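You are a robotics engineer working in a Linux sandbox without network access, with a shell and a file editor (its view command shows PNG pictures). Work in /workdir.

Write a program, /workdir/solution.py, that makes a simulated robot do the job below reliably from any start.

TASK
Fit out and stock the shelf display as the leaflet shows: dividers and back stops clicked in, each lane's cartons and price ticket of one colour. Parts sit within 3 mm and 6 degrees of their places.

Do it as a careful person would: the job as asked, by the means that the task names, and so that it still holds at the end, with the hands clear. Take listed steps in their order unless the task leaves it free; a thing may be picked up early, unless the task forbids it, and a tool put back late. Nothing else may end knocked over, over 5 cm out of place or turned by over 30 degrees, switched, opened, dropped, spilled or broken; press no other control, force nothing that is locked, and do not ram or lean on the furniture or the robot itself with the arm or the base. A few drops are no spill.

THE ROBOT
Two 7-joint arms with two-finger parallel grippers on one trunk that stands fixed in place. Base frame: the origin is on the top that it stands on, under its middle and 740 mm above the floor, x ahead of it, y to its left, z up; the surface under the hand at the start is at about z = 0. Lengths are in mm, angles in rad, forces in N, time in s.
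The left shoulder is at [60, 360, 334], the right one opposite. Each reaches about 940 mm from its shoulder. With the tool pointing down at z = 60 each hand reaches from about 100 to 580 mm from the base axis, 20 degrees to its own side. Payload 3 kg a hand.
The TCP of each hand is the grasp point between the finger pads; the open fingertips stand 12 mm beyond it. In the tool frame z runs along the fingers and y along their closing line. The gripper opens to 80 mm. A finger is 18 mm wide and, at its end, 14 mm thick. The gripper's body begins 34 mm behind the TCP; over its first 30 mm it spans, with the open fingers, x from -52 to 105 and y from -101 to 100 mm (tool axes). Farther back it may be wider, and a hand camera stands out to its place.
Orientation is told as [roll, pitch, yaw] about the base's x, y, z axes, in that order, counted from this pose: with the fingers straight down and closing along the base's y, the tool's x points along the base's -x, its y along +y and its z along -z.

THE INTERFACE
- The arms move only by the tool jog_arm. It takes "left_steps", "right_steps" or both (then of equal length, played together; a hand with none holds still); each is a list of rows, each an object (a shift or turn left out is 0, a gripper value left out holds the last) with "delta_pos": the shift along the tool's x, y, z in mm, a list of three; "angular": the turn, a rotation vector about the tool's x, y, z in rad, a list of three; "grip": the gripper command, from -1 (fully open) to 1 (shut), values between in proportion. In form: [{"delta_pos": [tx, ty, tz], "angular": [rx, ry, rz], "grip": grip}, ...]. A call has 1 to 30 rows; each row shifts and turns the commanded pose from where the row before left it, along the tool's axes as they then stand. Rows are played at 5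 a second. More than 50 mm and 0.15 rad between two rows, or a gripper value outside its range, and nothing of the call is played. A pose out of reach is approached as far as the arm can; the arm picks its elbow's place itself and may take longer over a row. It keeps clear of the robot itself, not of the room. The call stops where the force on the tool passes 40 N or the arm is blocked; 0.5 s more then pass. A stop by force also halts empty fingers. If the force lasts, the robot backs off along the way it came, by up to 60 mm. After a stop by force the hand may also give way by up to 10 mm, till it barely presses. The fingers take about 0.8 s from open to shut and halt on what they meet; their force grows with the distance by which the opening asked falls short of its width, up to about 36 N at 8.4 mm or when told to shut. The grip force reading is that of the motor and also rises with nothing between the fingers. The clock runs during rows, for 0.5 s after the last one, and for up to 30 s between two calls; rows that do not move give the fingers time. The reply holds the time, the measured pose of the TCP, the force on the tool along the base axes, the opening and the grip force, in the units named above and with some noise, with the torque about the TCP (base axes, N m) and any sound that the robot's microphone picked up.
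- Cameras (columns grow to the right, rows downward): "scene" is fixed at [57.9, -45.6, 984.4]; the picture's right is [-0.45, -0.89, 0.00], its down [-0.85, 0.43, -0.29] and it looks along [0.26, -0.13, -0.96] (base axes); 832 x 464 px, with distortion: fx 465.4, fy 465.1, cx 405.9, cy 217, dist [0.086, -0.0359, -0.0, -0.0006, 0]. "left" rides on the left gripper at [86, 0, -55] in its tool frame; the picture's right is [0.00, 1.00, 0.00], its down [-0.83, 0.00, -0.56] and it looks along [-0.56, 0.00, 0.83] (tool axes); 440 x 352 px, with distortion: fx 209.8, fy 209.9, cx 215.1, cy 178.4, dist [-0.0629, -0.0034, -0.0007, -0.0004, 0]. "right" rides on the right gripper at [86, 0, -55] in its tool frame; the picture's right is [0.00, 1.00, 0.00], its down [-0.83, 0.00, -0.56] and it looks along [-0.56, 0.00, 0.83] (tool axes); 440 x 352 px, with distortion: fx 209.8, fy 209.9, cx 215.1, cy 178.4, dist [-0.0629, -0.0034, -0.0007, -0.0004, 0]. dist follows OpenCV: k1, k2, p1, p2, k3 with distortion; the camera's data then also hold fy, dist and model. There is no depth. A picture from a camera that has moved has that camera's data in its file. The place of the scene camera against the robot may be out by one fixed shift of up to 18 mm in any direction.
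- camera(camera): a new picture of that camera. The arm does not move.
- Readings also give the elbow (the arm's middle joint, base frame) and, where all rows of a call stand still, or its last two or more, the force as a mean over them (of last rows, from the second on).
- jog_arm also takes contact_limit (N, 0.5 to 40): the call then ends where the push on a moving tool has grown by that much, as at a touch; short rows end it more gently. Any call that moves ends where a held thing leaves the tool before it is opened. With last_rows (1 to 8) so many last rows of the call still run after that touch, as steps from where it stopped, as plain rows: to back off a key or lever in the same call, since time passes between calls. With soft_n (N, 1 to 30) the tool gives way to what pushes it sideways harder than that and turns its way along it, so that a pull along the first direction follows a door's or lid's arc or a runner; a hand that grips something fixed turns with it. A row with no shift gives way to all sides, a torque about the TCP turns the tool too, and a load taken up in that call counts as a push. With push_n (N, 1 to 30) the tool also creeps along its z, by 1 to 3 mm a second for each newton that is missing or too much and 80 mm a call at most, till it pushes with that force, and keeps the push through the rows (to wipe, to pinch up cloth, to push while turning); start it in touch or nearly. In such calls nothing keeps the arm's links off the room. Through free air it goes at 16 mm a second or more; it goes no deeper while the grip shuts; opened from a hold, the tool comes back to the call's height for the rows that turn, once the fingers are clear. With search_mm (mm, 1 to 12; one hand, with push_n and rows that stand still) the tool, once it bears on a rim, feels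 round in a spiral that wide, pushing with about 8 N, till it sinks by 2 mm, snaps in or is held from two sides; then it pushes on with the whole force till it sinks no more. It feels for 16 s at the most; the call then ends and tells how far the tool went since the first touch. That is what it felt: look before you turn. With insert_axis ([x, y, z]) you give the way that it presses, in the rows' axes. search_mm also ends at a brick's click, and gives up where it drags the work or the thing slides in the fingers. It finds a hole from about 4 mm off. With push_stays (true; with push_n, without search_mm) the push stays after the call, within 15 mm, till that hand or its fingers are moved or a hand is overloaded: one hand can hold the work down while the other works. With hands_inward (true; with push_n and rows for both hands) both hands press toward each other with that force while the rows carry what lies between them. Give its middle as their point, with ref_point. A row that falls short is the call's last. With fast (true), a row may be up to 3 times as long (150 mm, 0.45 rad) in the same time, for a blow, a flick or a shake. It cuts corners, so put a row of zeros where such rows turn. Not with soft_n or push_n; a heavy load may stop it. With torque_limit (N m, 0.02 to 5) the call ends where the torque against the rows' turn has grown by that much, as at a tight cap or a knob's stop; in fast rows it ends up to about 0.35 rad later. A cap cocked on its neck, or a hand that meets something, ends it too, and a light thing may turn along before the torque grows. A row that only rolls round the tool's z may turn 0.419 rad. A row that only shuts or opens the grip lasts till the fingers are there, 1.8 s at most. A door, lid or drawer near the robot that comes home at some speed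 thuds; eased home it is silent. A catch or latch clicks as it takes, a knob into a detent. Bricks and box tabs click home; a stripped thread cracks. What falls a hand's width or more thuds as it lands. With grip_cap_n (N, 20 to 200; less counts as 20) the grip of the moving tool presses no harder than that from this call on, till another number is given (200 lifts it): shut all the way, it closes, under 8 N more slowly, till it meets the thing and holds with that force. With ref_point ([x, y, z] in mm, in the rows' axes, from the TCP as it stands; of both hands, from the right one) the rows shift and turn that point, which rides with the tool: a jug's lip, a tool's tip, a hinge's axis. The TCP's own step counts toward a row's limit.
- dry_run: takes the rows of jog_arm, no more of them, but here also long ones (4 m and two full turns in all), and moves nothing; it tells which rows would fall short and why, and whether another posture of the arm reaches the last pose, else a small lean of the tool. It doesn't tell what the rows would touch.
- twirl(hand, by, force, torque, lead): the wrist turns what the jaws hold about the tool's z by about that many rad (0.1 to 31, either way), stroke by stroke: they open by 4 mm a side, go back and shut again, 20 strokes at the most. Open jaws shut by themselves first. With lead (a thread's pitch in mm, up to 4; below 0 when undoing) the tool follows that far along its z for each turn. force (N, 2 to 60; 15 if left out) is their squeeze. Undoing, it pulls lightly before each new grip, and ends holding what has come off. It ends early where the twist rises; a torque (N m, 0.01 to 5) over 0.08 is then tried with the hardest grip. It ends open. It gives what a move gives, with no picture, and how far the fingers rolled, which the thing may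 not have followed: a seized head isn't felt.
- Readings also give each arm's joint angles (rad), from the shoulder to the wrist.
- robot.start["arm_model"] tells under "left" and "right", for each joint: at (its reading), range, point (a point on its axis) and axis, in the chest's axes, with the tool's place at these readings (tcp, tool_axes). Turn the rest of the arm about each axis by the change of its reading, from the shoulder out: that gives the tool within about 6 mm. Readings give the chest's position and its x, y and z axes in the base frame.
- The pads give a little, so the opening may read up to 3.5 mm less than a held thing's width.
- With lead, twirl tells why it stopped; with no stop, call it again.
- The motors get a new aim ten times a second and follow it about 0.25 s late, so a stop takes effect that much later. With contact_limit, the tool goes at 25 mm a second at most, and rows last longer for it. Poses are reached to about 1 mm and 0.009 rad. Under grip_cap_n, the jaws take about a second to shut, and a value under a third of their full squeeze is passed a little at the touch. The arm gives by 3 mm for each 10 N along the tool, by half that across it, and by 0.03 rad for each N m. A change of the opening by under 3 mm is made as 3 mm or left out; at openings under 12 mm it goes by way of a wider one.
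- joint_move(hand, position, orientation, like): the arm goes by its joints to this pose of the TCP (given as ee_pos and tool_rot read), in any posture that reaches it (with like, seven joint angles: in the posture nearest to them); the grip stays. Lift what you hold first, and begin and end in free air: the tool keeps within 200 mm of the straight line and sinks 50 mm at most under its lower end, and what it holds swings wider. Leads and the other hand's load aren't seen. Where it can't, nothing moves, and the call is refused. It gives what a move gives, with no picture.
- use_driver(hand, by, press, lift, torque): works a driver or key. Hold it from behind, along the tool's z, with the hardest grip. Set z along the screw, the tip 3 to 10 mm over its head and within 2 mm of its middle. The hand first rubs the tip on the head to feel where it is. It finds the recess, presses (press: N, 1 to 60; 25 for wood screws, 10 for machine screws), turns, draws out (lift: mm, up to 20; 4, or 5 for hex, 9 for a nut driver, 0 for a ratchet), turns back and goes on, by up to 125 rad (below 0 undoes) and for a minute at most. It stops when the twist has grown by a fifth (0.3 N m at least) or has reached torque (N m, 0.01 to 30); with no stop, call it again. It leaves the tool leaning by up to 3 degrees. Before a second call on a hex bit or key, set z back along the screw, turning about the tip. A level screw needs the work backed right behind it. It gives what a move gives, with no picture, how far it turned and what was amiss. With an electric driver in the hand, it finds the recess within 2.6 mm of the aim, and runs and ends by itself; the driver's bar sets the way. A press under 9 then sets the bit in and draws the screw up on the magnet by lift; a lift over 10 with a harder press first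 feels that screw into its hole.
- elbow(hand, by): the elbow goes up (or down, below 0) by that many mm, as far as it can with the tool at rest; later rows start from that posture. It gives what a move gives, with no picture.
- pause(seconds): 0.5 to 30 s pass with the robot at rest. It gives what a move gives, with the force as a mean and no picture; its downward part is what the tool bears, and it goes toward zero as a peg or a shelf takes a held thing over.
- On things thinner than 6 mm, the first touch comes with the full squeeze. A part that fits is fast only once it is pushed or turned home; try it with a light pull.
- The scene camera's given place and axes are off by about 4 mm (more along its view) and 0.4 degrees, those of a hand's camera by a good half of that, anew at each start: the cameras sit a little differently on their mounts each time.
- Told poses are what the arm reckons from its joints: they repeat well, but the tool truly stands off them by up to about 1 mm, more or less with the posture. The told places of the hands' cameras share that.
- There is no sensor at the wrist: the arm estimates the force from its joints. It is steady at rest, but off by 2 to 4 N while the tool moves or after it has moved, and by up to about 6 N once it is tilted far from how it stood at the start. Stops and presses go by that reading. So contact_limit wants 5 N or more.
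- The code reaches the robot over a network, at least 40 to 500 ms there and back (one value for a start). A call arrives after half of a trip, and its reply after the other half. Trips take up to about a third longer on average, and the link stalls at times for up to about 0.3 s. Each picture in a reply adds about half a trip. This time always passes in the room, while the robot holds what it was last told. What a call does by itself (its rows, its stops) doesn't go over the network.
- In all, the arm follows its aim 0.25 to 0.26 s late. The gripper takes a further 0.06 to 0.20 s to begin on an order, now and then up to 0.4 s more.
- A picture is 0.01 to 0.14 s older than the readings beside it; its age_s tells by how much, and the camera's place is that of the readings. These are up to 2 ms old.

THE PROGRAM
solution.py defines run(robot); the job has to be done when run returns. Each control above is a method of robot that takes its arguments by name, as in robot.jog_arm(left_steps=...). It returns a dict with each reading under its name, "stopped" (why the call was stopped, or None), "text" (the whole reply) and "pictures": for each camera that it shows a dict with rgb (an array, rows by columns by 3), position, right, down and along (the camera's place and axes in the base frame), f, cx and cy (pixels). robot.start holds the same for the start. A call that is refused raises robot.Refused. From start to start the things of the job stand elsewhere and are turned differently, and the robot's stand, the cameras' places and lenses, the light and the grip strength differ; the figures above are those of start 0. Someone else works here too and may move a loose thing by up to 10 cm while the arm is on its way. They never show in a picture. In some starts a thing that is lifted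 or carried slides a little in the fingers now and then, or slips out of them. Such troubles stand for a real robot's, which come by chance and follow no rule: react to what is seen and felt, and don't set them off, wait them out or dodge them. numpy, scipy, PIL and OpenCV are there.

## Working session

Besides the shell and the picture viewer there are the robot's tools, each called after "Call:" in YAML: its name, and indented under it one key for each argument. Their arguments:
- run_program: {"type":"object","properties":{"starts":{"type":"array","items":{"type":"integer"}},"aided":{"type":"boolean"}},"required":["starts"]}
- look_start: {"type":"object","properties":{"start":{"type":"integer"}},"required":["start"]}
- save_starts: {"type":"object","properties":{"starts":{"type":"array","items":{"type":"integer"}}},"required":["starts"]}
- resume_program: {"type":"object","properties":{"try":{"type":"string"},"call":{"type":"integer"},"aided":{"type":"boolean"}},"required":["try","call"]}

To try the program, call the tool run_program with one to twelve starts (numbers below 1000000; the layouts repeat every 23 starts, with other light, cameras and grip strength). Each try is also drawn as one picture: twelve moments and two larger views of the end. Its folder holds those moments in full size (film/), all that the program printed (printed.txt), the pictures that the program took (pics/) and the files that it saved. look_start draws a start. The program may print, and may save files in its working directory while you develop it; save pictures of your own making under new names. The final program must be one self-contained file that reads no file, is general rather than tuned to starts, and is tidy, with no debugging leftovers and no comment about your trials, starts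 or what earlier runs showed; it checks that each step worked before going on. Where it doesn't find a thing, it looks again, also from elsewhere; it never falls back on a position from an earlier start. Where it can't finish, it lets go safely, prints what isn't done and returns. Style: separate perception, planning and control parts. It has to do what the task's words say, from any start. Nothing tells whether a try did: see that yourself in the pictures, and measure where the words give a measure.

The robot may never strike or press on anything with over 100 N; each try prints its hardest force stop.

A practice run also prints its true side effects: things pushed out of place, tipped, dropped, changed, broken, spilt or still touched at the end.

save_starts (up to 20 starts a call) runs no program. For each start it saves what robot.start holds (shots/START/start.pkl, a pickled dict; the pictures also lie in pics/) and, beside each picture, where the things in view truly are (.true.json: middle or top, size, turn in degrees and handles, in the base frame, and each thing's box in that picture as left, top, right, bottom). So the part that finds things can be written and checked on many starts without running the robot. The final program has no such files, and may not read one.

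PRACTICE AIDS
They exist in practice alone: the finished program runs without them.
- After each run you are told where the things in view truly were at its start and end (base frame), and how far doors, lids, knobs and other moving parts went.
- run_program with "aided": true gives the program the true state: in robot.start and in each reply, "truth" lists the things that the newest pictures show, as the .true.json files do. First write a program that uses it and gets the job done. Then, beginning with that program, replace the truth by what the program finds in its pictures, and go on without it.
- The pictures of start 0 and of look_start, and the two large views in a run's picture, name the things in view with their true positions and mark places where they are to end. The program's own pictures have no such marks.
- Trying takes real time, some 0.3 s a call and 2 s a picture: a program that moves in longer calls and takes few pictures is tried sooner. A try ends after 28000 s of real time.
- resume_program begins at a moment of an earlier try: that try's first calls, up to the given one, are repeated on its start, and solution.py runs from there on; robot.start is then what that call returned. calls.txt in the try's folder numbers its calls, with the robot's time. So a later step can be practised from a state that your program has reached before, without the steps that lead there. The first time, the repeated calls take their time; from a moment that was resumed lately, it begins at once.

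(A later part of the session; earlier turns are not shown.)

```bash
cd /workdir; cat > /tmp/jumps.py <<'E'
import pickle,glob,numpy as np,sys
for d in sorted(glob.glob('runs/02[01]_*'))+sorted(glob.glob('runs/01[5-9]_*')):
    try: S=pickle.load(open(d+'/shots.pkl','rb'))
    except Exception as e: continue
    last={}; out=[]
    for s in S:
        for t in s.get('truth') or []:
            c=np.array(t['centre']); k=t['name']
            if k in last:
                dd=np.linalg.norm(c-last[k][0])
                if dd>4 and (s.get('tag') or '').split(' ')[-1] not in k and (last[k][2] or '').split(' ')[-1] not in k: out.append(f"{k} {last[k][1]}->{s.get('call')} {last[k][0].round()}->{c.round()} [{s.get('tag')}]")
            last[k]=(c,s.get('call'),s.get('tag'))
    print(d,len(S)); print('\n'.join('   '+o for o in out[:14]))
print([t['name'] for t in S[5]['truth']] if S[5].get('truth') else '')
E
python3 /tmp/jumps.py
```

```text
runs/020_start11 10
   descaler carton 7->7 [ 612. -508.   40.]->[ 467. -395.   40.] [sweep]
   front fence 7->7 [ 277. -322.   27.]->[ 276. -397.   27.] [sweep]
   price ticket 7->7 [ 228. -396.   23.]->[ 227. -471.   23.] [sweep]
   drain cleaner carton 7->7 [464. -75.  40.]->[ 411. -586.   40.] [sweep]
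   front fence 7->7 [ 276. -397.   27.]->[ 275. -472.   27.] [sweep]
   price ticket 7->7 [ 227. -471.   23.]->[ 229. -321.   23.] [sweep]
   cistern block carton 7->7 [ 405. -402.   40.]->[ 474. -253.   40.] [sweep]
   lane divider 7->7 [154. 191.  33.]->[168. 147.  33.] [sweep]
   front fence 7->9 [ 275. -472.   27.]->[ 277. -322.   27.] [sweep]
   price ticket 7->9 [ 229. -321.   23.]->[ 228. -396.   23.] [sweep]
   descaler carton 7->9 [ 467. -395.   40.]->[ 612. -508.   40.] [sweep]
   descaler carton 9->9 [ 612. -508.   40.]->[ 467. -395.   40.] [sweep]
   front fence 9->9 [ 277. -322.   27.]->[ 276. -397.   27.] [sweep]
   price ticket 9->9 [ 228. -396.   23.]->[ 227. -471.   23.] [sweep]
runs/020_start13 10
   descaler carton 6->6 [ 313. -586.   40.]->[ 593. -335.   40.] [sweep]
   front fence 6->6 [ 254. -340.   27.]->[ 258. -415.   27.] [sweep]
   price ticket 6->6 [ 210. -418.   23.]->[ 214. -493.   23.] [sweep]
   drain cleaner carton 6->6 [ 459. -229.   40.]->[ 438. -500.   40.] [sweep]
   front fence 6->6 [ 258. -415.   27.]->[ 262. -490.   27.] [sweep]
   price ticket 6->6 [ 214. -493.   23.]->[ 206. -343.   23.] [sweep]
   cistern block carton 6->6 [ 505. -397.   40.]->[ 468. -128.   40.] [sweep]
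   lane divider 6->6 [242. 222.  33.]->[226. 179.  33.] [sweep]
   front fence 6->8 [ 262. -490.   27.]->[ 254. -340.   27.] [sweep]
   price ticket 6->8 [ 206. -343.   23.]->[ 210. -418.   23.] [sweep]
   descaler carton 6->8 [ 593. -335.   40.]->[ 313. -586.   40.] [sweep]
   descaler carton 8->8 [ 313. -586.   40.]->[ 593. -335.   40.] [sweep]
   front fence 8->8 [ 254. -340.   27.]->[ 258. -415.   27.] [sweep]
   price ticket 8->8 [ 210. -418.   23.]->[ 214. -493.   23.] [sweep]
runs/020_start14 10
   descaler carton 8->8 [ 388. -491.   40.]->[ 507. -308.   40.] [sweep]
   front fence 8->8 [ 269. -220.   27.]->[ 267. -295.   27.] [sweep]
   price ticket 8->8 [ 219. -294.   23.]->[ 217. -369.   23.] [sweep]
   drain cleaner carton 8->8 [417.  59.  40.]->[ 522. -395.   40.] [sweep]
   front fence 8->8 [ 267. -295.   27.]->[ 265. -370.   27.] [sweep]
   price ticket 8->8 [ 217. -369.   23.]->[ 221. -219.   23.] [sweep]
   cistern block carton 8->8 [ 411. -278.   40.]->[ 490. -219.   40.] [sweep]
   lane divider 8->8 [239. 311.  33.]->[252. 266.  33.] [sweep]
   front fence 8->10 [ 265. -370.   27.]->[ 269. -220.   27.] [sweep]
   price ticket 8->10 [ 221. -219.   23.]->[ 219. -294.   23.] [sweep]
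   descaler carton 8->10 [ 507. -308.   40.]->[ 388. -491.   40.] [sweep]
   descaler carton 10->10 [ 388. -491.   40.]->[ 507. -308.   40.] [sweep]
   front fence 10->10 [ 269. -220.   27.]->[ 267. -295.   27.] [sweep]
   price ticket 10->10 [ 219. -294.   23.]->[ 217. -369.   23.] [sweep]
runs/020_start16 10
   descaler carton 7->7 [ 251. -488.   40.]->[ 554. -292.   40.] [sweep]
   front fence 7->7 [ 248. -238.   27.]->[ 239. -312.   27.] [sweep]
   price ticket 7->7 [ 192. -306.   23.]->[ 183. -381.   23.] [sweep]
   drain cleaner carton 7->7 [408.   0.  40.]->[ 406. -398.   40.] [sweep]
   front fence 7->7 [ 239. -312.   27.]->[ 230. -386.   27.] [sweep]
   price ticket 7->7 [ 183. -381.   23.]->[ 201. -232.   23.] [sweep]
   cistern block carton 7->7 [ 421. -281.   40.]->[ 404. -159.   40.] [sweep]
   lane divider 7->7 [234. 298.  33.]->[242. 253.  33.] [sweep]
   front fence 7->9 [ 230. -386.   27.]->[ 248. -238.   27.] [sweep]
   price ticket 7->9 [ 201. -232.   23.]->[ 192. -306.   23.] [sweep]
   descaler carton 7->9 [ 554. -292.   40.]->[ 251. -488.   40.] [sweep]
   descaler carton 9->9 [ 251. -488.   40.]->[ 554. -292.   40.] [sweep]
   front fence 9->9 [ 248. -238.   27.]->[ 239. -312.   27.] [sweep]
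   price ticket 9->9 [ 192. -306.   23.]->[ 183. -381.   23.] [sweep]
runs/020_start18 10
   descaler carton 7->7 [ 227. -540.   40.]->[ 402. -241.   40.] [sweep]
   front fence 7->7 [ 254. -245.   27.]->[ 248. -320.   27.] [sweep]
   price ticket 7->7 [ 200. -316.   23.]->[ 194. -390.   23.] [sweep]
   drain cleaner carton 7->7 [ 418. -104.   40.]->[ 333. -523.   40.] [sweep]
   front fence 7->7 [ 248. -320.   27.]->[ 242. -394.   27.] [sweep]
   price ticket 7->7 [ 194. -390.   23.]->[ 206. -241.   23.] [sweep]
   cistern block carton 7->7 [ 401. -344.   40.]->[ 467. -224.   40.] [sweep]
   lane divider 7->7 [308. 255.  33.]->[303. 209.  33.] [sweep]
   front fence 7->9 [ 242. -394.   27.]->[ 254. -245.   27.] [sweep]
   price ticket 7->9 [ 206. -241.   23.]->[ 200. -316.   23.] [sweep]
   descaler carton 7->9 [ 402. -241.   40.]->[ 227. -540.   40.] [sweep]
   descaler carton 9->9 [ 227. -540.   40.]->[ 402. -241.   40.] [sweep]
   front fence 9->9 [ 254. -245.   27.]->[ 248. -320.   27.] [sweep]
   price ticket 9->9 [ 200. -316.   23.]->[ 194. -390.   23.] [sweep]
runs/020_start19 10
   descaler carton 7->7 [ 100. -503.   40.]->[ 475. -331.   40.] [sweep]
   front fence 7->7 [ 263. -327.   27.]->[ 263. -402.   27.] [sweep]
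   price ticket 7->7 [ 215. -402.   23.]->[ 215. -477.   23.] [sweep]
   drain cleaner carton 7->7 [ 129. -194.   40.]->[ 458. -490.   40.] [sweep]
   front fence 7->7 [ 263. -402.   27.]->[ 263. -477.   27.] [sweep]
   price ticket 7->7 [ 215. -477.   23.]->[ 215. -327.   23.] [sweep]
   cistern block carton 7->7 [ 414. -342.   40.]->[ 455. -114.   40.] [sweep]
   lane divider 7->7 [200. 215.  33.]->[185. 172.  33.] [sweep]
   front fence 7->10 [ 263. -477.   27.]->[ 263. -327.   27.] [sweep]
   price ticket 7->10 [ 215. -327.   23.]->[ 215. -402.   23.] [sweep]
   descaler carton 7->10 [ 475. -331.   40.]->[ 100. -503.   40.] [sweep]
   descaler carton 10->10 [ 100. -503.   40.]->[ 475. -331.   40.] [sweep]
   front fence 10->10 [ 263. -327.   27.]->[ 263. -402.   27.] [sweep]
   price ticket 10->10 [ 215. -402.   23.]->[ 215. -477.   23.] [sweep]
runs/020_start21 10
   descaler carton 7->7 [ 345. -570.   40.]->[ 480. -418.   40.] [sweep]
   front fence 7->7 [ 263. -327.   27.]->[ 263. -402.   27.] [sweep]
   price ticket 7->7 [ 215. -402.   23.]->[ 215. -477.   23.] [sweep]
   drain cleaner carton 7->7 [ 402. -325.   40.]->[ 519. -506.   40.] [sweep]
   front fence 7->7 [ 263. -402.   27.]->[ 263. -477.   27.] [sweep]
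   price ticket 7->7 [ 215. -477.   23.]->[ 215. -327.   23.] [sweep]
   cistern block carton 7->7 [ 406. -427.   40.]->[ 505. -322.   40.] [sweep]
   lane divider 7->7 [154. 176.  33.]->[171. 133.  33.] [sweep]
   front fence 7->10 [ 263. -477.   27.]->[ 263. -327.   27.] [sweep]
   price ticket 7->10 [ 215. -327.   23.]->[ 215. -402.   23.] [sweep]
   descaler carton 7->10 [ 480. -418.   40.]->[ 345. -570.   40.] [sweep]
   descaler carton 10->10 [ 345. -570.   40.]->[ 480. -418.   40.] [sweep]
   front fence 10->10 [ 263. -327.   27.]->[ 263. -402.   27.] [sweep]
   price ticket 10->10 [ 215. -402.   23.]->[ 215. -477.   23.] [sweep]
runs/020_start22 10
   descaler carton 8->8 [ 560. -306.   40.]->[ 369. -204.   40.] [sweep]
   front fence 8->8 [ 217. -211.   27.]->[ 217. -286.   27.] [sweep]
   price ticket 8->8 [ 169. -286.   23.]->[ 168. -361.   23.] [sweep]
   drain cleaner carton 8->8 [161.   7.  40.]->[ 470. -411.   40.] [sweep]
   front fence 8->8 [ 217. -286.   27.]->[ 216. -361.   27.] [sweep]
   price ticket 8->8 [ 168. -361.   23.]->[ 169. -211.   23.] [sweep]
   cistern block carton 8->8 [ 400. -342.   40.]->[ 492. -236.   40.] [sweep]
   lane divider 8->8 [223. 309.  33.]->[227. 263.  33.] [sweep]
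   front fence 8->10 [ 216. -361.   27.]->[ 217. -211.   27.] [sweep]
   price ticket 8->10 [ 169. -211.   23.]->[ 169. -286.   23.] [sweep]
   descaler carton 8->10 [ 369. -204.   40.]->[ 560. -306.   40.] [sweep]
   descaler carton 10->10 [ 560. -306.   40.]->[ 369. -204.   40.] [sweep]
   front fence 10->10 [ 217. -211.   27.]->[ 217. -286.   27.] [sweep]
   price ticket 10->10 [ 169. -286.   23.]->[ 168. -361.   23.] [sweep]
runs/020_start6 10
   front fence 6->6 [ 266. -314.   27.]->[ 270. -389.   27.] [sweep]
   price ticket 6->6 [ 222. -391.   23.]->[ 225. -466.   23.] [sweep]
   drain cleaner carton 6->6 [ 460. -273.   40.]->[ 453. -591.   40.] [sweep]
   front fence 6->6 [ 270. -389.   27.]->[ 273. -463.   27.] [sweep]
   price ticket 6->6 [ 225. -466.   23.]->[ 218. -316.   23.] [sweep]
   cistern block carton 6->6 [ 465. -366.   40.]->[ 461. -148.   40.] [sweep]
   lane divider 6->6 [238. 229.  33.]->[236. 183.  33.] [sweep]
   lane divider 6->6 [236. 183.  33.]->[234. 137.  33.] [sweep]
   front fence 6->9 [ 273. -463.   27.]->[ 266. -314.   27.] [sweep]
   price ticket 6->9 [ 218. -316.   23.]->[ 222. -391.   23.] [sweep]
   front fence 9->9 [ 266. -314.   27.]->[ 270. -389.   27.] [sweep]
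   price ticket 9->9 [ 222. -391.   23.]->[ 225. -466.   23.] [sweep]
   drain cleaner carton 6->9 [ 453. -591.   40.]->[ 460. -273.   40.] [sweep]
   drain cleaner carton 9->9 [ 460. -273.   40.]->[ 453. -591.   40.] [sweep]
runs/021_start0 365
   descaler carton 29->29 [ 422. -501.   40.]->[ 535. -321.   40.] [divider]
   front fence 29->29 [ 263. -327.   27.]->[ 263. -402.   27.] [divider]
   price ticket 29->29 [ 215. -402.   23.]->[ 215. -477.   23.] [divider]
   drain cleaner carton 29->29 [ 428. -224.   40.]->[ 201. -559.   40.] [divider]
   front fence 29->29 [ 263. -402.   27.]->[ 263. -477.   27.] [divider]
   price ticket 29->29 [ 215. -477.   23.]->[ 215. -327.   23.] [divider]
   cistern block carton 29->29 [ 454. -392.   40.]->[ 468. -310.   40.] [divider]
   front fence 29->31 [ 263. -477.   27.]->[ 263. -327.   27.] [divider]
   price ticket 29->31 [ 215. -327.   23.]->[ 215. -402.   23.] [divider]
   descaler carton 29->31 [ 535. -321.   40.]->[ 422. -501.   40.] [divider]
   descaler carton 31->31 [ 422. -501.   40.]->[ 535. -321.   40.] [divider]
   front fence 31->31 [ 263. -327.   27.]->[ 263. -402.   27.] [divider]
   price ticket 31->31 [ 215. -402.   23.]->[ 215. -477.   23.] [divider]
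   drain cleaner carton 29->31 [ 201. -559.   40.]->[ 428. -224.   40.] [divider]
runs/021_start1 456
   descaler carton 30->30 [ 466. -528.   40.]->[ 469. -419.   40.] [divider]
   front fence 30->30 [ 242. -364.   27.]->[ 227. -438.   27.] [divider]
   price ticket 30->30 [ 180. -428.   23.]->[ 165. -502.   23.] [divider]
   drain cleaner carton 30->30 [ 384. -327.   40.]->[ 401. -476.   40.] [divider]
   front fence 30->30 [ 227. -438.   27.]->[ 212. -511.   27.] [divider]
   price ticket 30->30 [ 165. -502.   23.]->[ 194. -355.   23.] [divider]
   cistern block carton 30->30 [ 405. -402.   40.]->[ 449. -301.   40.] [divider]
   front fence 30->32 [ 212. -511.   27.]->[ 242. -364.   27.] [divider]
   price ticket 30->32 [ 194. -355.   23.]->[ 180. -428.   23.] [divider]
   descaler carton 30->32 [ 469. -419.   40.]->[ 466. -528.   40.] [divider]
   descaler carton 32->32 [ 466. -528.   40.]->[ 469. -419.   40.] [divider]
   front fence 32->32 [ 242. -364.   27.]->[ 227. -438.   27.] [divider]
   price ticket 32->32 [ 180. -428.   23.]->[ 165. -502.   23.] [divider]
   drain cleaner carton 30->32 [ 401. -476.   40.]->[ 384. -327.   40.] [divider]
runs/021_start2 513
   descaler carton 29->29 [ 191. -566.   40.]->[ 551. -387.   40.] [divider]
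   front fence 29->29 [ 258. -311.   27.]->[ 255. -386.   27.] [divider]
   price ticket 29->29 [ 207. -384.   23.]->[ 204. -459.   23.] [divider]
   drain cleaner carton 29->29 [ 103. -233.   40.]->[ 538. -499.   40.] [divider]
   front fence 29->29 [ 255. -386.   27.]->[ 252. -461.   27.] [divider]
   price ticket 29->29 [ 204. -459.   23.]->[ 210. -310.   23.] [divider]
   cistern block carton 29->29 [ 404. -384.   40.]->[ 441. -315.   40.] [divider]
   front fence 29->31 [ 252. -461.   27.]->[ 258. -311.   27.] [divider]
   price ticket 29->31 [ 210. -310.   23.]->[ 207. -384.   23.] [divider]
   descaler carton 29->31 [ 551. -387.   40.]->[ 191. -566.   40.] [divider]
   descaler carton 31->31 [ 191. -566.   40.]->[ 551. -387.   40.] [divider]
   front fence 31->31 [ 258. -311.   27.]->[ 255. -386.   27.] [divider]
   price ticket 31->31 [ 207. -384.   23.]->[ 204. -459.   23.] [divider]
   drain cleaner carton 29->31 [ 538. -499.   40.]->[ 103. -233.   40.] [divider]
runs/021_start5 362
   descaler carton 31->31 [ 402. -562.   40.]->[ 411. -482.   40.] [front slots]
   front fence 31->31 [ 232. -359.   27.]->[ 231. -433.   27.] [front slots]
   price ticket 31->31 [ 183. -433.   23.]->[ 182. -508.   23.] [front slots]
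   drain cleaner carton 31->31 [458. -34.  40.]->[ 593. -528.   40.] [front slots]
   front fence 31->31 [ 231. -433.   27.]->[ 230. -508.   27.] [front slots]
   price ticket 31->31 [ 182. -508.   23.]->[ 184. -358.   23.] [front slots]
   cistern block carton 31->31 [ 430. -302.   40.]->[376.  -8.  40.] [front slots]
   lane divider 31->31 [201. 222.  33.]->[204. 176.  33.] [front slots]
   display base 31->33 [ 219. -160.   14.]->[ 194. -114.   14.] [front slots]
   front fence 31->33 [ 230. -508.   27.]->[ 232. -359.   27.] [front slots]
   price ticket 31->33 [ 184. -358.   23.]->[ 183. -433.   23.] [front slots]
   descaler carton 31->33 [ 411. -482.   40.]->[ 402. -562.   40.] [front slots]
   descaler carton 33->33 [ 402. -562.   40.]->[ 411. -482.   40.] [front slots]
   front fence 33->33 [ 232. -359.   27.]->[ 231. -433.   27.] [front slots]
runs/015_start1 18
   descaler carton 8->8 [ 466. -528.   40.]->[ 469. -419.   40.] [sweep]
   front fence 8->8 [ 242. -364.   27.]->[ 227. -438.   27.] [sweep]
   price ticket 8->8 [ 180. -428.   23.]->[ 165. -502.   23.] [sweep]
   drain cleaner carton 8->8 [ 384. -327.   40.]->[ 401. -476.   40.] [sweep]
   front fence 8->8 [ 227. -438.   27.]->[ 212. -511.   27.] [sweep]
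   price ticket 8->8 [ 165. -502.   23.]->[ 194. -355.   23.] [sweep]
   cistern block carton 8->8 [ 405. -402.   40.]->[ 449. -301.   40.] [sweep]
   lane divider 8->8 [294. 178.  33.]->[291. 132.  33.] [sweep]
   front fence 8->11 [ 212. -511.   27.]->[ 242. -364.   27.] [sweep]
   price ticket 8->11 [ 194. -355.   23.]->[ 180. -428.   23.] [sweep]
   descaler carton 8->11 [ 469. -419.   40.]->[ 466. -528.   40.] [sweep]
   descaler carton 11->11 [ 466. -528.   40.]->[ 469. -419.   40.] [sweep]
   front fence 11->11 [ 242. -364.   27.]->[ 227. -438.   27.] [sweep]
   price ticket 11->11 [ 180. -428.   23.]->[ 165. -502.   23.] [sweep]
runs/015_start10 14
   descaler carton 8->8 [  81. -513.   40.]->[ 588. -497.   40.] [sweep]
   front fence 8->8 [ 257. -424.   27.]->[ 257. -499.   27.] [sweep]
   price ticket 8->8 [ 209. -499.   23.]->[ 209. -574.   23.] [sweep]
   drain cleaner carton 8->8 [ 393. -427.   40.]->[ 420. -676.   40.] [sweep]
   front fence 8->8 [ 257. -499.   27.]->[ 257. -574.   27.] [sweep]
   price ticket 8->8 [ 209. -574.   23.]->[ 209. -424.   23.] [sweep]
   cistern block carton 8->8 [ 416. -557.   40.]->[ 463. -420.   40.] [sweep]
   lane divider 8->8 [303.  59.  33.]->[304.  13.  33.] [sweep]
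   front fence 8->10 [ 257. -574.   27.]->[ 257. -424.   27.] [sweep]
   price ticket 8->10 [ 209. -424.   23.]->[ 209. -499.   23.] [sweep]
   descaler carton 8->10 [ 588. -497.   40.]->[  81. -513.   40.] [sweep]
   descaler carton 10->10 [  81. -513.   40.]->[ 588. -497.   40.] [sweep]
   front fence 10->10 [ 257. -424.   27.]->[ 257. -499.   27.] [sweep]
   price ticket 10->10 [ 209. -499.   23.]->[ 209. -574.   23.] [sweep]
runs/015_start12 18
   descaler carton 8->8 [ 149. -443.   40.]->[ 574. -279.   40.] [sweep]
   front fence 8->8 [ 263. -227.   27.]->[ 263. -302.   27.] [sweep]
   price ticket 8->8 [ 215. -302.   23.]->[ 215. -377.   23.] [sweep]
   drain cleaner carton 8->8 [152. -82.  40.]->[ 380. -461.   40.] [sweep]
   front fence 8->8 [ 263. -302.   27.]->[ 263. -377.   27.] [sweep]
   price ticket 8->8 [ 215. -377.   23.]->[ 215. -227.   23.] [sweep]
   cistern block carton 8->8 [ 409. -370.   40.]->[ 464. -219.   40.] [sweep]
   lane divider 8->8 [312. 314.  33.]->[304. 269.  33.] [sweep]
   front fence 8->10 [ 263. -377.   27.]->[ 263. -227.   27.] [sweep]
   price ticket 8->10 [ 215. -227.   23.]->[ 215. -302.   23.] [sweep]
   descaler carton 8->10 [ 574. -279.   40.]->[ 149. -443.   40.] [sweep]
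   descaler carton 10->10 [ 149. -443.   40.]->[ 574. -279.   40.] [sweep]
   front fence 10->10 [ 263. -227.   27.]->[ 263. -302.   27.] [sweep]
   price ticket 10->10 [ 215. -302.   23.]->[ 215. -377.   23.] [sweep]
runs/015_start15 14
   descaler carton 9->9 [ 542. -755.   40.]->[ 447. -520.   40.] [sweep]
   front fence 9->9 [ 197. -549.   27.]->[ 193. -624.   27.] [sweep]
   price ticket 9->9 [ 145. -621.   23.]->[ 141. -696.   23.] [sweep]
   drain cleaner carton 9->9 [ 349. -543.   40.]->[ 374. -797.   40.] [sweep]
   front fence 9->9 [ 193. -624.   27.]->[ 188. -699.   27.] [sweep]
   price ticket 9->9 [ 141. -696.   23.]->[ 149. -547.   23.] [sweep]
   cistern block carton 9->9 [ 460. -619.   40.]->[ 464. -410.   40.] [sweep]
   lane divider 9->9 [166. -36.  33.]->[167. -82.  33.] [sweep]
   front fence 9->11 [ 188. -699.   27.]->[ 197. -549.   27.] [sweep]
   price ticket 9->11 [ 149. -547.   23.]->[ 145. -621.   23.] [sweep]
   descaler carton 9->11 [ 447. -520.   40.]->[ 542. -755.   40.] [sweep]
   descaler carton 11->11 [ 542. -755.   40.]->[ 447. -520.   40.] [sweep]
   front fence 11->11 [ 197. -549.   27.]->[ 193. -624.   27.] [sweep]
   price ticket 11->11 [ 145. -621.   23.]->[ 141. -696.   23.] [sweep]
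runs/015_start17 14
   descaler carton 8->8 [ 617. -747.   40.]->[ 561. -581.   40.] [sweep]
   front fence 8->8 [ 209. -514.   27.]->[ 188. -586.   27.] [sweep]
   price ticket 8->8 [ 141. -572.   23.]->[ 121. -644.   23.] [sweep]
   drain cleaner carton 8->8 [ 364. -525.   40.]->[ 444. -729.   40.] [sweep]
   front fence 8->8 [ 188. -586.   27.]->[ 167. -658.   27.] [sweep]
   price ticket 8->8 [ 121. -644.   23.]->[ 162. -500.   23.] [sweep]
   cistern block carton 8->8 [ 370. -665.   40.]->[ 425. -577.   40.] [sweep]
   lane divider 8->8 [305.   3.  33.]->[308. -43.  33.] [sweep]
   front fence 8->10 [ 167. -658.   27.]->[ 209. -514.   27.] [sweep]
   price ticket 8->10 [ 162. -500.   23.]->[ 141. -572.   23.] [sweep]
   descaler carton 8->10 [ 561. -581.   40.]->[ 617. -747.   40.] [sweep]
   descaler carton 10->10 [ 617. -747.   40.]->[ 561. -581.   40.] [sweep]
   front fence 10->10 [ 209. -514.   27.]->[ 188. -586.   27.] [sweep]
   price ticket 10->10 [ 141. -572.   23.]->[ 121. -644.   23.] [sweep]
runs/015_start20 14
   descaler carton 8->8 [ 309. -880.   40.]->[ 573. -684.   40.] [sweep]
   front fence 8->8 [ 205. -589.   27.]->[ 171. -656.   27.] [sweep]
   price ticket 8->8 [ 128. -635.   23.]->[  94. -702.   23.] [sweep]
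   drain cleaner carton 8->8 [ 440. -489.   40.]->[ 491. -822.   40.] [sweep]
   front fence 8->8 [ 171. -656.   27.]->[ 137. -723.   27.] [sweep]
   price ticket 8->8 [  94. -702.   23.]->[ 162. -568.   23.] [sweep]
   cistern block carton 8->8 [ 447. -669.   40.]->[ 399. -593.   40.] [sweep]
   lane divider 8->8 [223. -66.  33.]->[ 211. -110.   33.] [sweep]
   front fence 8->13 [ 137. -723.   27.]->[ 205. -589.   27.] [sweep]
   price ticket 8->13 [ 162. -568.   23.]->[ 128. -635.   23.] [sweep]
   descaler carton 8->13 [ 573. -684.   40.]->[ 309. -880.   40.] [sweep]
   descaler carton 13->13 [ 309. -880.   40.]->[ 573. -684.   40.] [sweep]
   front fence 13->13 [ 205. -589.   27.]->[ 171. -656.   27.] [sweep]
   price ticket 13->13 [ 128. -635.   23.]->[  94. -702.   23.] [sweep]
runs/015_start3 18
   descaler carton 6->6 [ 547. -380.   40.]->[ 525. -303.   40.] [sweep]
   front fence 6->6 [ 222. -231.   27.]->[ 226. -306.   27.] [sweep]
   price ticket 6->6 [ 178. -308.   23.]->[ 182. -383.   23.] [sweep]
   drain cleaner carton 6->6 [128. -53.  40.]->[ 261. -516.   40.] [sweep]
   front fence 6->6 [ 226. -306.   27.]->[ 230. -381.   27.] [sweep]
   price ticket 6->6 [ 182. -383.   23.]->[ 174. -233.   23.] [sweep]
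   cistern block carton 6->6 [ 410. -320.   40.]->[ 402. -239.   40.] [sweep]
   lane divider 6->6 [267. 307.  33.]->[271. 262.  33.] [sweep]
   front fence 6->8 [ 230. -381.   27.]->[ 222. -231.   27.] [sweep]
   price ticket 6->8 [ 174. -233.   23.]->[ 178. -308.   23.] [sweep]
   descaler carton 6->8 [ 525. -303.   40.]->[ 547. -380.   40.] [sweep]
   descaler carton 8->8 [ 547. -380.   40.]->[ 525. -303.   40.] [sweep]
   front fence 8->8 [ 222. -231.   27.]->[ 226. -306.   27.] [sweep]
   price ticket 8->8 [ 178. -308.   23.]->[ 182. -383.   23.] [sweep]
runs/015_start5 18
   descaler carton 7->7 [ 402. -562.   40.]->[ 411. -482.   40.] [sweep]
   front fence 7->7 [ 232. -359.   27.]->[ 231. -433.   27.] [sweep]
   price ticket 7->7 [ 183. -433.   23.]->[ 182. -508.   23.] [sweep]
   drain cleaner carton 7->7 [458. -34.  40.]->[ 593. -528.   40.] [sweep]
   front fence 7->7 [ 231. -433.   27.]->[ 230. -508.   27.] [sweep]
   price ticket 7->7 [ 182. -508.   23.]->[ 184. -358.   23.] [sweep]
   cistern block carton 7->7 [ 430. -302.   40.]->[376.  -8.  40.] [sweep]
   lane divider 7->7 [201. 222.  33.]->[204. 176.  33.] [sweep]
   front fence 7->9 [ 230. -508.   27.]->[ 232. -359.   27.] [sweep]
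   price ticket 7->9 [ 184. -358.   23.]->[ 183. -433.   23.] [sweep]
   descaler carton 7->9 [ 411. -482.   40.]->[ 402. -562.   40.] [sweep]
   descaler carton 9->9 [ 402. -562.   40.]->[ 411. -482.   40.] [sweep]
   front fence 9->9 [ 232. -359.   27.]->[ 231. -433.   27.] [sweep]
   price ticket 9->9 [ 183. -433.   23.]->[ 182. -508.   23.] [sweep]
runs/015_start8 14
   descaler carton 5->5 [ 544. -505.   40.]->[ 590. -404.   40.] [sweep]
   front fence 5->5 [ 211. -439.   27.]->[ 216. -514.   27.] [sweep]
   price ticket 5->5 [ 168. -517.   23.]->[ 174. -592.   23.] [sweep]
   drain cleaner carton 5->5 [  80. -203.   40.]->[ 272. -666.   40.] [sweep]
   front fence 5->5 [ 216. -514.   27.]->[ 222. -589.   27.] [sweep]
   price ticket 5->5 [ 174. -592.   23.]->[ 163. -442.   23.] [sweep]
   cistern block carton 5->5 [ 393. -410.   40.]->[ 472. -473.   40.] [sweep]
   lane divider 5->5 [209.  79.  33.]->[213.  34.  33.] [sweep]
   front fence 5->7 [ 222. -589.   27.]->[ 211. -439.   27.] [sweep]
   price ticket 5->7 [ 163. -442.   23.]->[ 168. -517.   23.] [sweep]
   descaler carton 5->7 [ 590. -404.   40.]->[ 544. -505.   40.] [sweep]
   descaler carton 7->7 [ 544. -505.   40.]->[ 590. -404.   40.] [sweep]
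   front fence 7->7 [ 211. -439.   27.]->[ 216. -514.   27.] [sweep]
   price ticket 7->7 [ 168. -517.   23.]->[ 174. -592.   23.] [sweep]
runs/016_start0 2

runs/017_start0 42
   descaler carton 7->7 [ 422. -501.   40.]->[ 535. -321.   40.] [divider]
   front fence 7->7 [ 263. -327.   27.]->[ 263. -402.   27.] [divider]
   price ticket 7->7 [ 215. -402.   23.]->[ 215. -477.   23.] [divider]
   drain cleaner carton 7->7 [ 428. -224.   40.]->[ 201. -559.   40.] [divider]
   front fence 7->7 [ 263. -402.   27.]->[ 263. -477.   27.] [divider]
   price ticket 7->7 [ 215. -477.   23.]->[ 215. -327.   23.] [divider]
   cistern block carton 7->7 [ 454. -392.   40.]->[ 468. -310.   40.] [divider]
   front fence 7->9 [ 263. -477.   27.]->[ 263. -327.   27.] [divider]
   price ticket 7->9 [ 215. -327.   23.]->[ 215. -402.   23.] [divider]
   descaler carton 7->9 [ 535. -321.   40.]->[ 422. -501.   40.] [divider]
   descaler carton 9->9 [ 422. -501.   40.]->[ 535. -321.   40.] [divider]
   front fence 9->9 [ 263. -327.   27.]->[ 263. -402.   27.] [divider]
   price ticket 9->9 [ 215. -402.   23.]->[ 215. -477.   23.] [divider]
   drain cleaner carton 7->9 [ 201. -559.   40.]->[ 428. -224.   40.] [divider]
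runs/018_start0 67
   descaler carton 7->7 [ 422. -501.   40.]->[ 535. -321.   40.] [divider]
   front fence 7->7 [ 263. -327.   27.]->[ 263. -402.   27.] [divider]
   price ticket 7->7 [ 215. -402.   23.]->[ 215. -477.   23.] [divider]
   drain cleaner carton 7->7 [ 428. -224.   40.]->[ 201. -559.   40.] [divider]
   front fence 7->7 [ 263. -402.   27.]->[ 263. -477.   27.] [divider]
   price ticket 7->7 [ 215. -477.   23.]->[ 215. -327.   23.] [divider]
   cistern block carton 7->7 [ 454. -392.   40.]->[ 468. -310.   40.] [divider]
   front fence 7->9 [ 263. -477.   27.]->[ 263. -327.   27.] [divider]
   price ticket 7->9 [ 215. -327.   23.]->[ 215. -402.   23.] [divider]
   descaler carton 7->9 [ 535. -321.   40.]->[ 422. -501.   40.] [divider]
   descaler carton 9->9 [ 422. -501.   40.]->[ 535. -321.   40.] [divider]
   front fence 9->9 [ 263. -327.   27.]->[ 263. -402.   27.] [divider]
   price ticket 9->9 [ 215. -402.   23.]->[ 215. -477.   23.] [divider]
   drain cleaner carton 7->9 [ 201. -559.   40.]->[ 428. -224.   40.] [divider]
runs/019_start0 3
Traceback (most recent call last):
  File "/tmp/jumps.py", line 14, in <module>
    print([t['name'] for t in S[5]['truth']] if S[5].get('truth') else '')
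                                                ~^^^
IndexError: list index out of range
```

```bash
cd /workdir; cat > dev/jumps.py <<'E'
import pickle,glob,numpy as np,sys
key={'orange':'drain','blue':'descaler','green':'cistern'}
for d in sorted(sum((glob.glob(f'runs/{int(a):03d}_*') for a in sys.argv[1:]),[])):
    try: S=pickle.load(open(d+'/shots.pkl','rb'))
    except Exception as e: continue
    seen={}; out=[]; prev=''; first=None
    for s in S:
        tag=s.get('tag') or ''
        for t in s.get('truth') or []:
            c=np.array(t['centre']); k=t['name']; old=seen.setdefault(k,[])
            cnt={'lane divider':4,'front fence':3,'price ticket':3}.get(k,2 if 'carton' in k else 3 if 'stop' in k else 1)
            if not any(np.linalg.norm(c-o)<4 for o in old):
                mine=any(w and (w.split(' ')[-1] in k) for w in (tag,prev))
                if len(old)>=cnt and not mine: out.append(f"{k}@{s.get('call')} {c.round()} from {min(old,key=lambda o:np.linalg.norm(c-o)).round()} [{tag}]")
                old.append(c)
        prev=tag
    print(d[5:],'; '.join(out[:5]))
E
python3 dev/jumps.py 15 17 18 20 21 | cut -c1-420; dev/tx.sh 21 5 25 56
```

```text
015_start1 
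015_start10 
015_start12 
015_start15 
015_start17 
015_start20 
015_start3 
015_start5 
015_start8 
017_start0 
018_start0 display base@244 [ 255. -177.   14.] from [ 256. -172.   14.] [push]; front fence@244 [ 253. -114.   26.] from [ 252. -107.   26.] [push]; drain cleaner carton@244 [ 257. -176.   51.] from [ 257. -170.   51.] [push]; drain cleaner carton@244 [ 254. -138.   47.] from [ 253. -131.   47.] [push]; price ticket@244 [252. -89.  22.] from [249. -83.  22.] [push]
020_start11 
020_start13 
020_start14 
020_start16 
020_start18 
020_start19 
020_start21 
020_start22 
020_start6 
021_start0 
021_start1 
021_start2 
021_start5 display base@33 [ 194. -114.   14.] from [ 219. -160.   14.] [front slots]
 31 84.3 base [0.1 -0.2 0.6 0 0 0.] m0.71 n788
 33 91.4 base [-0 -0 0.6 0 0 0.] m0.48 n1287
 36 95.2 jog [298 -97.9 29.2] [0.1 1.7 1.4] row 3 (left hand): touch ["stopped in row 3 (left hand): the force on the tool changed by as much as was asked; the commanded 
 37 96.0 SETBACK the fingers missed the front slots
 39 101.0 LOOK AGAIN [298 -98 10.] []
 51 120.3 base None m0.11 n3630
 51 120.3 locate6 orange carton [458 -33.8] [-0.2 -0.1 0 0 0 -1.2] m0.64 n432 | true [0 0.1 0.] dyaw 1 tilt 0/0
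 51 120.3 locate6 green carton [375.8 -8.] [-0.1 -0.3 0 0 0 -0.3] m0.75 n389 | true [0.1 0.4 0.] dyaw -0 tilt 0/0
 51 120.3 CARRY divider [210.4 84.6 8 -85.8 0.] -> [183.4 -212.1 7 84 0.] seat cost 4.1
 take left c1.9 w7 o21.0 tip[0 9 31.] lean30 n3 h140 q[0.9 -0.3 0.2 2.8 -0.8 0.6 -1.3]
 leave left c1.6 w7 o21.0 tip[0 9 31.] lean30 n2 h140 q[1 0.4 0.3 1.9 0.4 1.1 0.9]
```

```bash
cd /workdir; cat > /tmp/a.py <<'E'
exec(open('/workdir/dev/load.py').read())
R=Run((21,5)); W=R.place(31); ims=[]
print(R.calls(25,52))
for c in R.calls(29,45)[:4]:
    v=R.view(c); print(c,[ (t['centre'],t['yaw']) for t in v.truth if 'base' in t['name']])
    ims.append(draw(v,[Traces(v,BASE_EDGES.at(W.base),BASE_BOXES.at(W.base),3)],sc=1.5,text=c))
print(P(W.base)); save(ims,2)
E
python3 /tmp/a.py; sed -n 28,38p runs/021_start5/calls.txt | cut -c1-200
```

```text
[31, 33, 46, 48, 51]
31 [([219.0, -160.0, 14.0], 87.0)]
33 [([194.0, -114.0, 14.0], 84.0)]
[ 218.6 -159.9    0.    87.     0. ]
28 79.0 s joint_move
29 82.0 s joint_move
30 84.3 s joint_move
31 84.4 s camera
32 91.4 s jog_arm
33 91.6 s camera
34 92.8 s jog_arm
35 94.0 s jog_arm
36 95.2 s jog_arm
37 96.0 s jog_arm
38 97.1 s jog_arm
```

View /tmp/v.png

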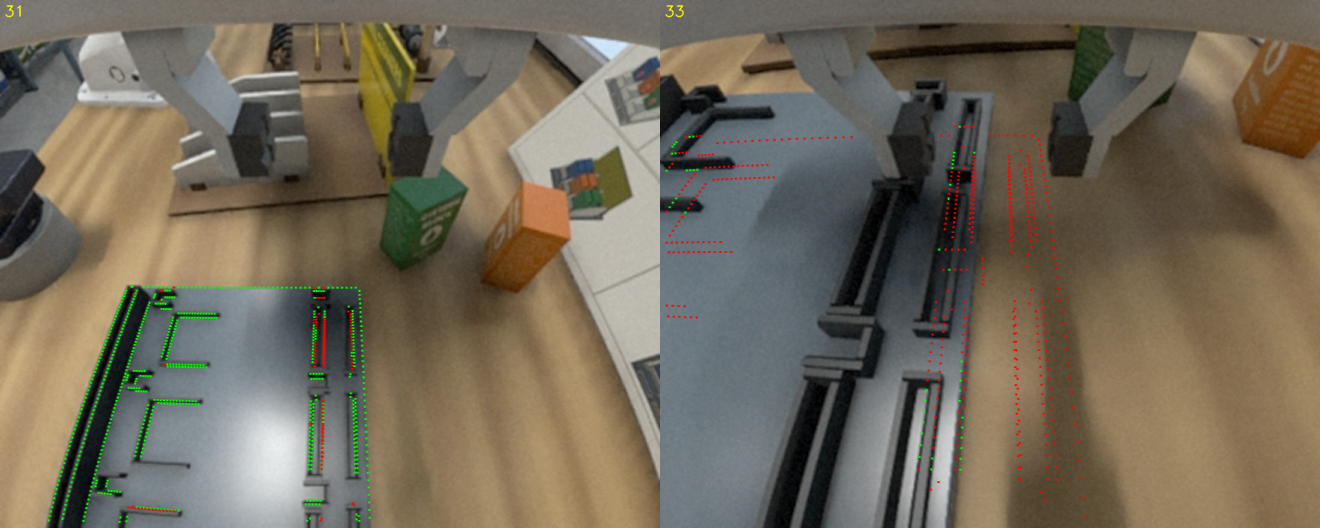

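```bash
cd /workdir; for s in 0 1 2 5; do grep -h "  held" runs/021_start$s/trace.txt | sed -E 's/ +/ /g; s/\[ /[/g; s/ \]/]/g; s/\. / /g' | awk -v s=$s '{print s,$0}' | grep true | python3 -c "
import sys,re
for l in sys.stdin:
    v=[[float(x) for x in m.split()] for m in re.findall(r'\[([-\d. ]+)\]',l)]
    if max(map(abs,v[0][:3]))>2.5 or max(map(abs,v[-1]))>2.6: print(l.strip()[:150])
"; done | head -40; python3 - <<'E'
import json,glob
d=json.load(open(glob.glob('/workdir/shots/0/pics/*scene*.true.json')[0]))
print([(t['name'],t.get('size')) for t in (d if isinstance(d,list) else d['things'])])
E
```

```text
0  109 216.7 held [0 0 -0 0.1 -0.1 -0.] ['m0.87', 'm0.87'] | true [65.5 5.5 -17.5] dyaw 0 tilt 0/0
0  140 267.9 held [0.1 0.1 -0.1 0 -0.1 -0.] ['m0.83', 'm0.84'] | true [130.8 8.4 -18.2] dyaw 0 tilt 0/0
0  864 1646.3 held [-0.6 -0.1 0.2 0.1 0.2 0.] ['m0.73', 'm0.73'] | true [0.7 -2.9 2.3] dyaw -0 tilt 1/0
0  998 1900.7 held [0.1 -0 -0 -0.1 0.1 -0.] ['m0.79', 'm0.80'] | true [-2.9 -0.5 1.3] dyaw -0 tilt 0/1
0 1035 1976.8 held [-0 -0 0 -0.1 0 -0.] ['m0.79', 'm0.79'] | true [-2.7 -0.2 1.3] dyaw -0 tilt 0/1
0 1038 1986.3 held [-0.1 0 0.1 0.1 -0.1 0.] ['m0.72', 'm0.72'] | true [-2.8 -0.4 2.4] dyaw -0 tilt 0/1
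0 1425 2751.5 held [-0.3 0 0.2 0.1 0 0.1] ['m0.72', 'm0.72'] | true [2.8 1.3 1.2] dyaw 0 tilt 0/0
0 1533 2978.4 held [-0 0 -0 -0 0.1 -0.1] ['m0.73', 'm0.73'] | true [-3.5 -0.6 1.1] dyaw -0 tilt 0/0
0 1536 2987.8 held [-0.1 0 -0 0 0.1 -0.1] ['m0.71', 'm0.71'] | true [-2.7 0.2 1.2] dyaw -0 tilt 0/0
1  447 907.4 held [0.5 0 -0.1 0 0 0.] ['m0.86', 'm0.86'] | true [3 46 -14.2] dyaw -0 tilt 0/0
1  717 1428.3 held [-2 0.4 2.8 0 0.5 0.1] ['m0.52', 'm0.70'] | true [3.1 0.2 2.1] dyaw -0 tilt 0/0
1  719 1429.9 held [-0.1 0 0.1 0 0 0.] ['m0.70', 'm0.70'] | true [2.7 0.1 3.] dyaw -0 tilt 0/0
1  721 1435.3 held [-0 -0 -0.1 -0.1 -0 0.1] ['m0.72', 'm0.72'] | true [2.8 0.2 2.4] dyaw -0 tilt 0/0
1  758 1496.5 held [-0.5 0 0.2 -0.1 0.3 0.] ['m0.72', 'm0.72'] | true [0.1 -2.8 0.6] dyaw -0 tilt 0/0
1  790 1550.2 held [-0.4 -0 0.3 -0.1 0.3 0.] ['m0.78', 'm0.79'] | true [-0.3 -3.1 1.5] dyaw -1 tilt 0/1
1  824 1606.5 held [-1.2 0.3 0.4 -0 0.7 -0.] ['m0.77', 'm0.79'] | true [-0.2 -3.2 2.2] dyaw -0 tilt 0/1
1  845 1641.5 held [-0 0 0 0 0.1 0.] ['m0.77', 'm0.77'] | true [-0.4 -2.6 2.9] dyaw -1 tilt 1/0
1  863 1671.1 held [-0.1 0 0 0 -0 0.] ['m0.82', 'm0.82'] | true [0.3 -3.3 1.5] dyaw -0 tilt 1/0
1  865 1675.6 held [-0 0 -0 0 0.2 -0.] ['m0.77', 'm0.77'] | true [-0.2 -3.5 1.8] dyaw -0 tilt 1/0
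1  877 1694.7 held [-0 0 -0 -0 0 0.] ['m0.80', 'm0.80'] | true [0.1 -3 2.3] dyaw -0 tilt 1/0
1  879 1699.2 held [-0 -0 0 -0 -0.1 0.] ['m0.76', 'm0.76'] | true [0.3 -2.8 1.9] dyaw -0 tilt 1/0
1  927 1786.2 held [-3.8 0.3 2.1 0.1 0.5 0.] ['m0.56', 'm0.71'] | true [0.5 -3.1 1.8] dyaw -0 tilt 0/0
1  929 1787.7 held [-0.1 0 0 0.1 0.2 0.] ['m0.74', 'm0.75'] | true [0.8 -2.8 2.1] dyaw -0 tilt 0/0
1  931 1792.2 held [0 0 0.2 0 -0.2 0.] ['m0.69', 'm0.68'] | true [0.7 -3.7 2.2] dyaw -0 tilt 0/0
1  942 1809.2 held [-0 0 -0.1 0 0.1 0.] ['m0.73', 'm0.74'] | true [0.6 -3.2 1.7] dyaw -0 tilt 1/0
1  944 1813.7 held [0 -0 0.1 0 -0 0.] ['m0.68', 'm0.69'] | true [0.9 -3 1.9] dyaw -0 tilt 1/0
1  955 1830.7 held [-0 -0 -0.1 -0 0.1 -0.] ['m0.72', 'm0.73'] | true [0.9 -2.8 2.5] dyaw -0 tilt 1/0
1  957 1835.2 held [-0 0 0.1 0 -0.1 0.] ['m0.69', 'm0.69'] | true [0.9 -3.5 1.8] dyaw -0 tilt 1/0
1  974 1864.0 held [0.2 -0.1 -0.1 -0 0.1 0.] ['m0.73', 'm0.73'] | true [-1.2 1.8 2.8] dyaw -0 tilt 1/0
1 1011 1931.9 held [-1.3 0.2 0.7 -0.1 0.3 -0.] ['m0.75', 'm0.76'] | true [0.5 -3.1 2.] dyaw -0 tilt 0/0
1 1013 1936.4 held [-0.3 0 0.1 -0 0.1 -0.] ['m0.74', 'm0.75'] | true [-0.2 -3.3 2.] dyaw -0 tilt 0/0
2  111 206.4 held [-0 -0 0.2 -0.1 0.1 0.] ['m0.79', 'm0.79'] | true [-1.5 63.2 -18.2] dyaw -0 tilt 0/0
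2  222 405.6 held [0.4 0 -0.1 -0 0.2 0.] ['m0.84', 'm0.84'] | true [68.5 -126.4 -14.7] dyaw -3 tilt 0/0
2  325 583.2 held [0.5 0 -0 -0 0.2 0.] ['m0.84', 'm0.84'] | true [69.5 -126.6 -15.2] dyaw -3 tilt 0/0
2  428 763.1 held [0.5 0 -0 -0 0.2 0.] ['m0.84', 'm0.84'] | true [70 -126.4 -15.1] dyaw -3 tilt 0/0
2  685 1222.4 held [-1.3 0.2 4.2 0.2 3.3 -0.] ['m0.57', 'm0.76'] | true [-0.3 -1.9 0.8] dyaw -0 tilt 1/3
2  688 1225.6 held [-0.1 0.1 0.1 0.1 -0.1 -0.1] ['m0.81', 'm0.81'] | true [0.3 -2.7 0.1] dyaw 0 tilt 2/0
2  690 1230.5 held [0.1 0 -0 -0 0.3 0.] ['m0.78', 'm0.78'] | true [-0.6 -2.9 0.8] dyaw 0 tilt 2/0
2  728 1289.9 held [-1 0.1 7.6 0 -0.2 0.] ['m0.37', 'm0.75'] | true [1.3 1.8 0.8] dyaw 0 tilt 1/1
2 1690 2890.9 held [-2 0.3 1.8 -0.4 0.6 0.1] ['m0.61', 'm0.77'] | true [3 0.3 1.7] dyaw 0 tilt 0/1
[('display base', [226.0, 196.0, 27.0]), ('front fence', [44.0, 3.0, 38.0]), ('price ticket', [48.0, 3.0, 30.0]), ('descaler carton', [50.0, 34.0, 80.0]), ('descaler carton', [50.0, 34.0, 80.0]), ('front fence', [44.0, 3.0, 38.0]), ('price ticket', [48.0, 3.0, 30.0]), ('drain cleaner carton', [50.0, 34.0, 80.0]), ('drain cleaner carton', [50.0, 34.0, 80.0]), ('front fence', [44.0, 3.0, 38.0]), ('price ticket', [48.0, 3.0, 30.0]), ('cistern block carton', [50.0, 34.0, 80.0]), ('cistern block carton', [50.0, 34.0, 80.0]), ('display header', [200.0, 4.0, 125.0]), ('lane divider', [7.0, 140.0, 50.0]), ('lane divider', [7.0, 140.0, 50.0])]Exception ignored on flushing sys.stdout:
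BrokenPipeError: [Errno 32] Broken pipe
```

```bash
cd /workdir; cat > /tmp/a.py <<'E'
exec(open('/workdir/dev/load.py').read())
import re
rows={}
for st in (0,1,2,5):
    R=Run((21,st))
    for l in R.trace:
        m=re.match(r'\s*(\d+)\s+\S+\s+locate3 (\w+) carton \[\s*(\S+)\s+(\S+)\s*\]',l)
        if not m: continue
        c=int(m[1]); v=R.view(c); W=R.place(c); p=min((p for p in W.parts if p.kind is CARTON),key=lambda p:np.linalg.norm(p.pose[:2,3]-(float(m[3]),float(m[4]))))
        if p.pose[2,2]<.999: continue
        f=fit(p.edges,CARTON.boxes,p.pose,[v],(3,3,.1),others=W.things([p]))
        T=Traces(v,p.edges.at(f.pose),W.things([p])+CARTON.boxes.at(f.pose),5); o,s=T.nearest(2.5)
        E=p.edges[T.index]; d=np.linalg.norm(T.point-v.eye,axis=1)/210
        EE=E.at(f.pose); te=unit(v.eye-EE.point); fa=np.stack([(EE.first*te).sum(1),(EE.second*te).sum(1)],1)
        outl=fa.min(1)<0; vert=np.abs(E.along[:,2])>.5; top=E.point[:,2]>79
        for nm,k in (('vert',vert&outl),('topout',top&outl),('topcrease',top&~outl),('bottom',(E.point[:,2]<1)&outl)):
            k=k&(s>.4)
            if k.sum()>5: rows.setdefault((nm,p.colour),[]).append((np.median(o[k]*d[k]),np.median(o[k]),np.abs(fa[k]).min(1).mean()))
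for k,r in sorted(rows.items()): r=np.array(r); print(k,len(r),'mm',np.median(r[:,0]).round(2),'sd',r[:,0].std().round(2),'px',np.median(r[:,1]).round(2))
E
python3 /tmp/a.py
```

```text
('bottom', 'blue') 7 mm -0.09 sd 0.29 px -0.1
('bottom', 'green') 10 mm 0.24 sd 0.34 px 0.29
('bottom', 'orange') 8 mm 0.05 sd 0.16 px 0.06
('topcrease', 'blue') 7 mm 0.15 sd 0.1 px 0.31
('topcrease', 'green') 3 mm 0.51 sd 0.46 px 1.01
('topcrease', 'orange') 8 mm 0.08 sd 0.2 px 0.16
('topout', 'blue') 8 mm -0.28 sd 0.14 px -0.47
('topout', 'green') 11 mm -0.4 sd 0.16 px -0.72
('topout', 'orange') 12 mm -0.22 sd 0.15 px -0.4
('vert', 'blue') 8 mm -0.31 sd 0.15 px -0.44
('vert', 'green') 11 mm -0.3 sd 0.1 px -0.46
('vert', 'orange') 11 mm -0.17 sd 0.2 px -0.27
```

```bash
cd /workdir; cat > /tmp/a.py <<'E'
exec(open('/workdir/dev/load.py').read())
import re
ims=[]
for st,kinds in ((0,('fence','ticket')),(1,('fence','ticket')),(2,('ticket',)),(5,('fence',))):
    R=Run((21,st)); done=set()
    for l in R.trace:
        m=re.match(r'\s*(\d+)\s+\S+\s+locate([35]) (?:\w+ )?(fence|ticket) \[\s*(\S+)\s+(\S+)\s*\].* m(\S+) ',l)
        if not m or m[3] not in kinds or (m[2],m[3]) in done or float(m[6])>.15: continue
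        done.add((m[2],m[3]))
        c=int(m[1]); v=R.view(c); W=R.place(c); p=min((p for p in W.parts if p.kind.name==m[3]),key=lambda p:np.linalg.norm(p.pose[:2,3]-(float(m[4]),float(m[5]))))
        f=fit(p.edges,p.kind.boxes,p.pose,[v],(3,3,.1),others=W.things([p]))
        u=v.pixels(p.middle()); print(st,c,m[3],m[6],'raw %.2f'%f.match,f.seen,D(inverse(p.pose)@f.pose))
        ims.append(overlay(v,p,f.pose,W.things([p]),sc=2,crop=(u[0]-110,u[0]+110,u[1]-75,u[1]+75),text=f'{st}/{c}'))
save(ims,3)
E
python3 /tmp/a.py
```

```text
0 381 ticket 0.01 raw 0.74 72 [0.18 0.88 0.   0.   0.   0.91]
1 601 fence -0.27 raw 0.50 74 [ 0.07 -1.06  0.    0.    0.    0.19]
1 1035 ticket 0.03 raw 0.82 49 [ 1.2  -0.87  0.    0.    0.    0.25]
2 1220 ticket -0.01 raw 0.92 73 [ 1.43 -0.71  0.    0.    0.    0.02]
2 1889 ticket -0.13 raw 0.52 72 [ 1.65 -0.81  0.    0.    0.   -1.01]
5 539 fence -0.29 raw 0.49 74 [0.08 0.31 0.   0.   0.   0.1 ]
```

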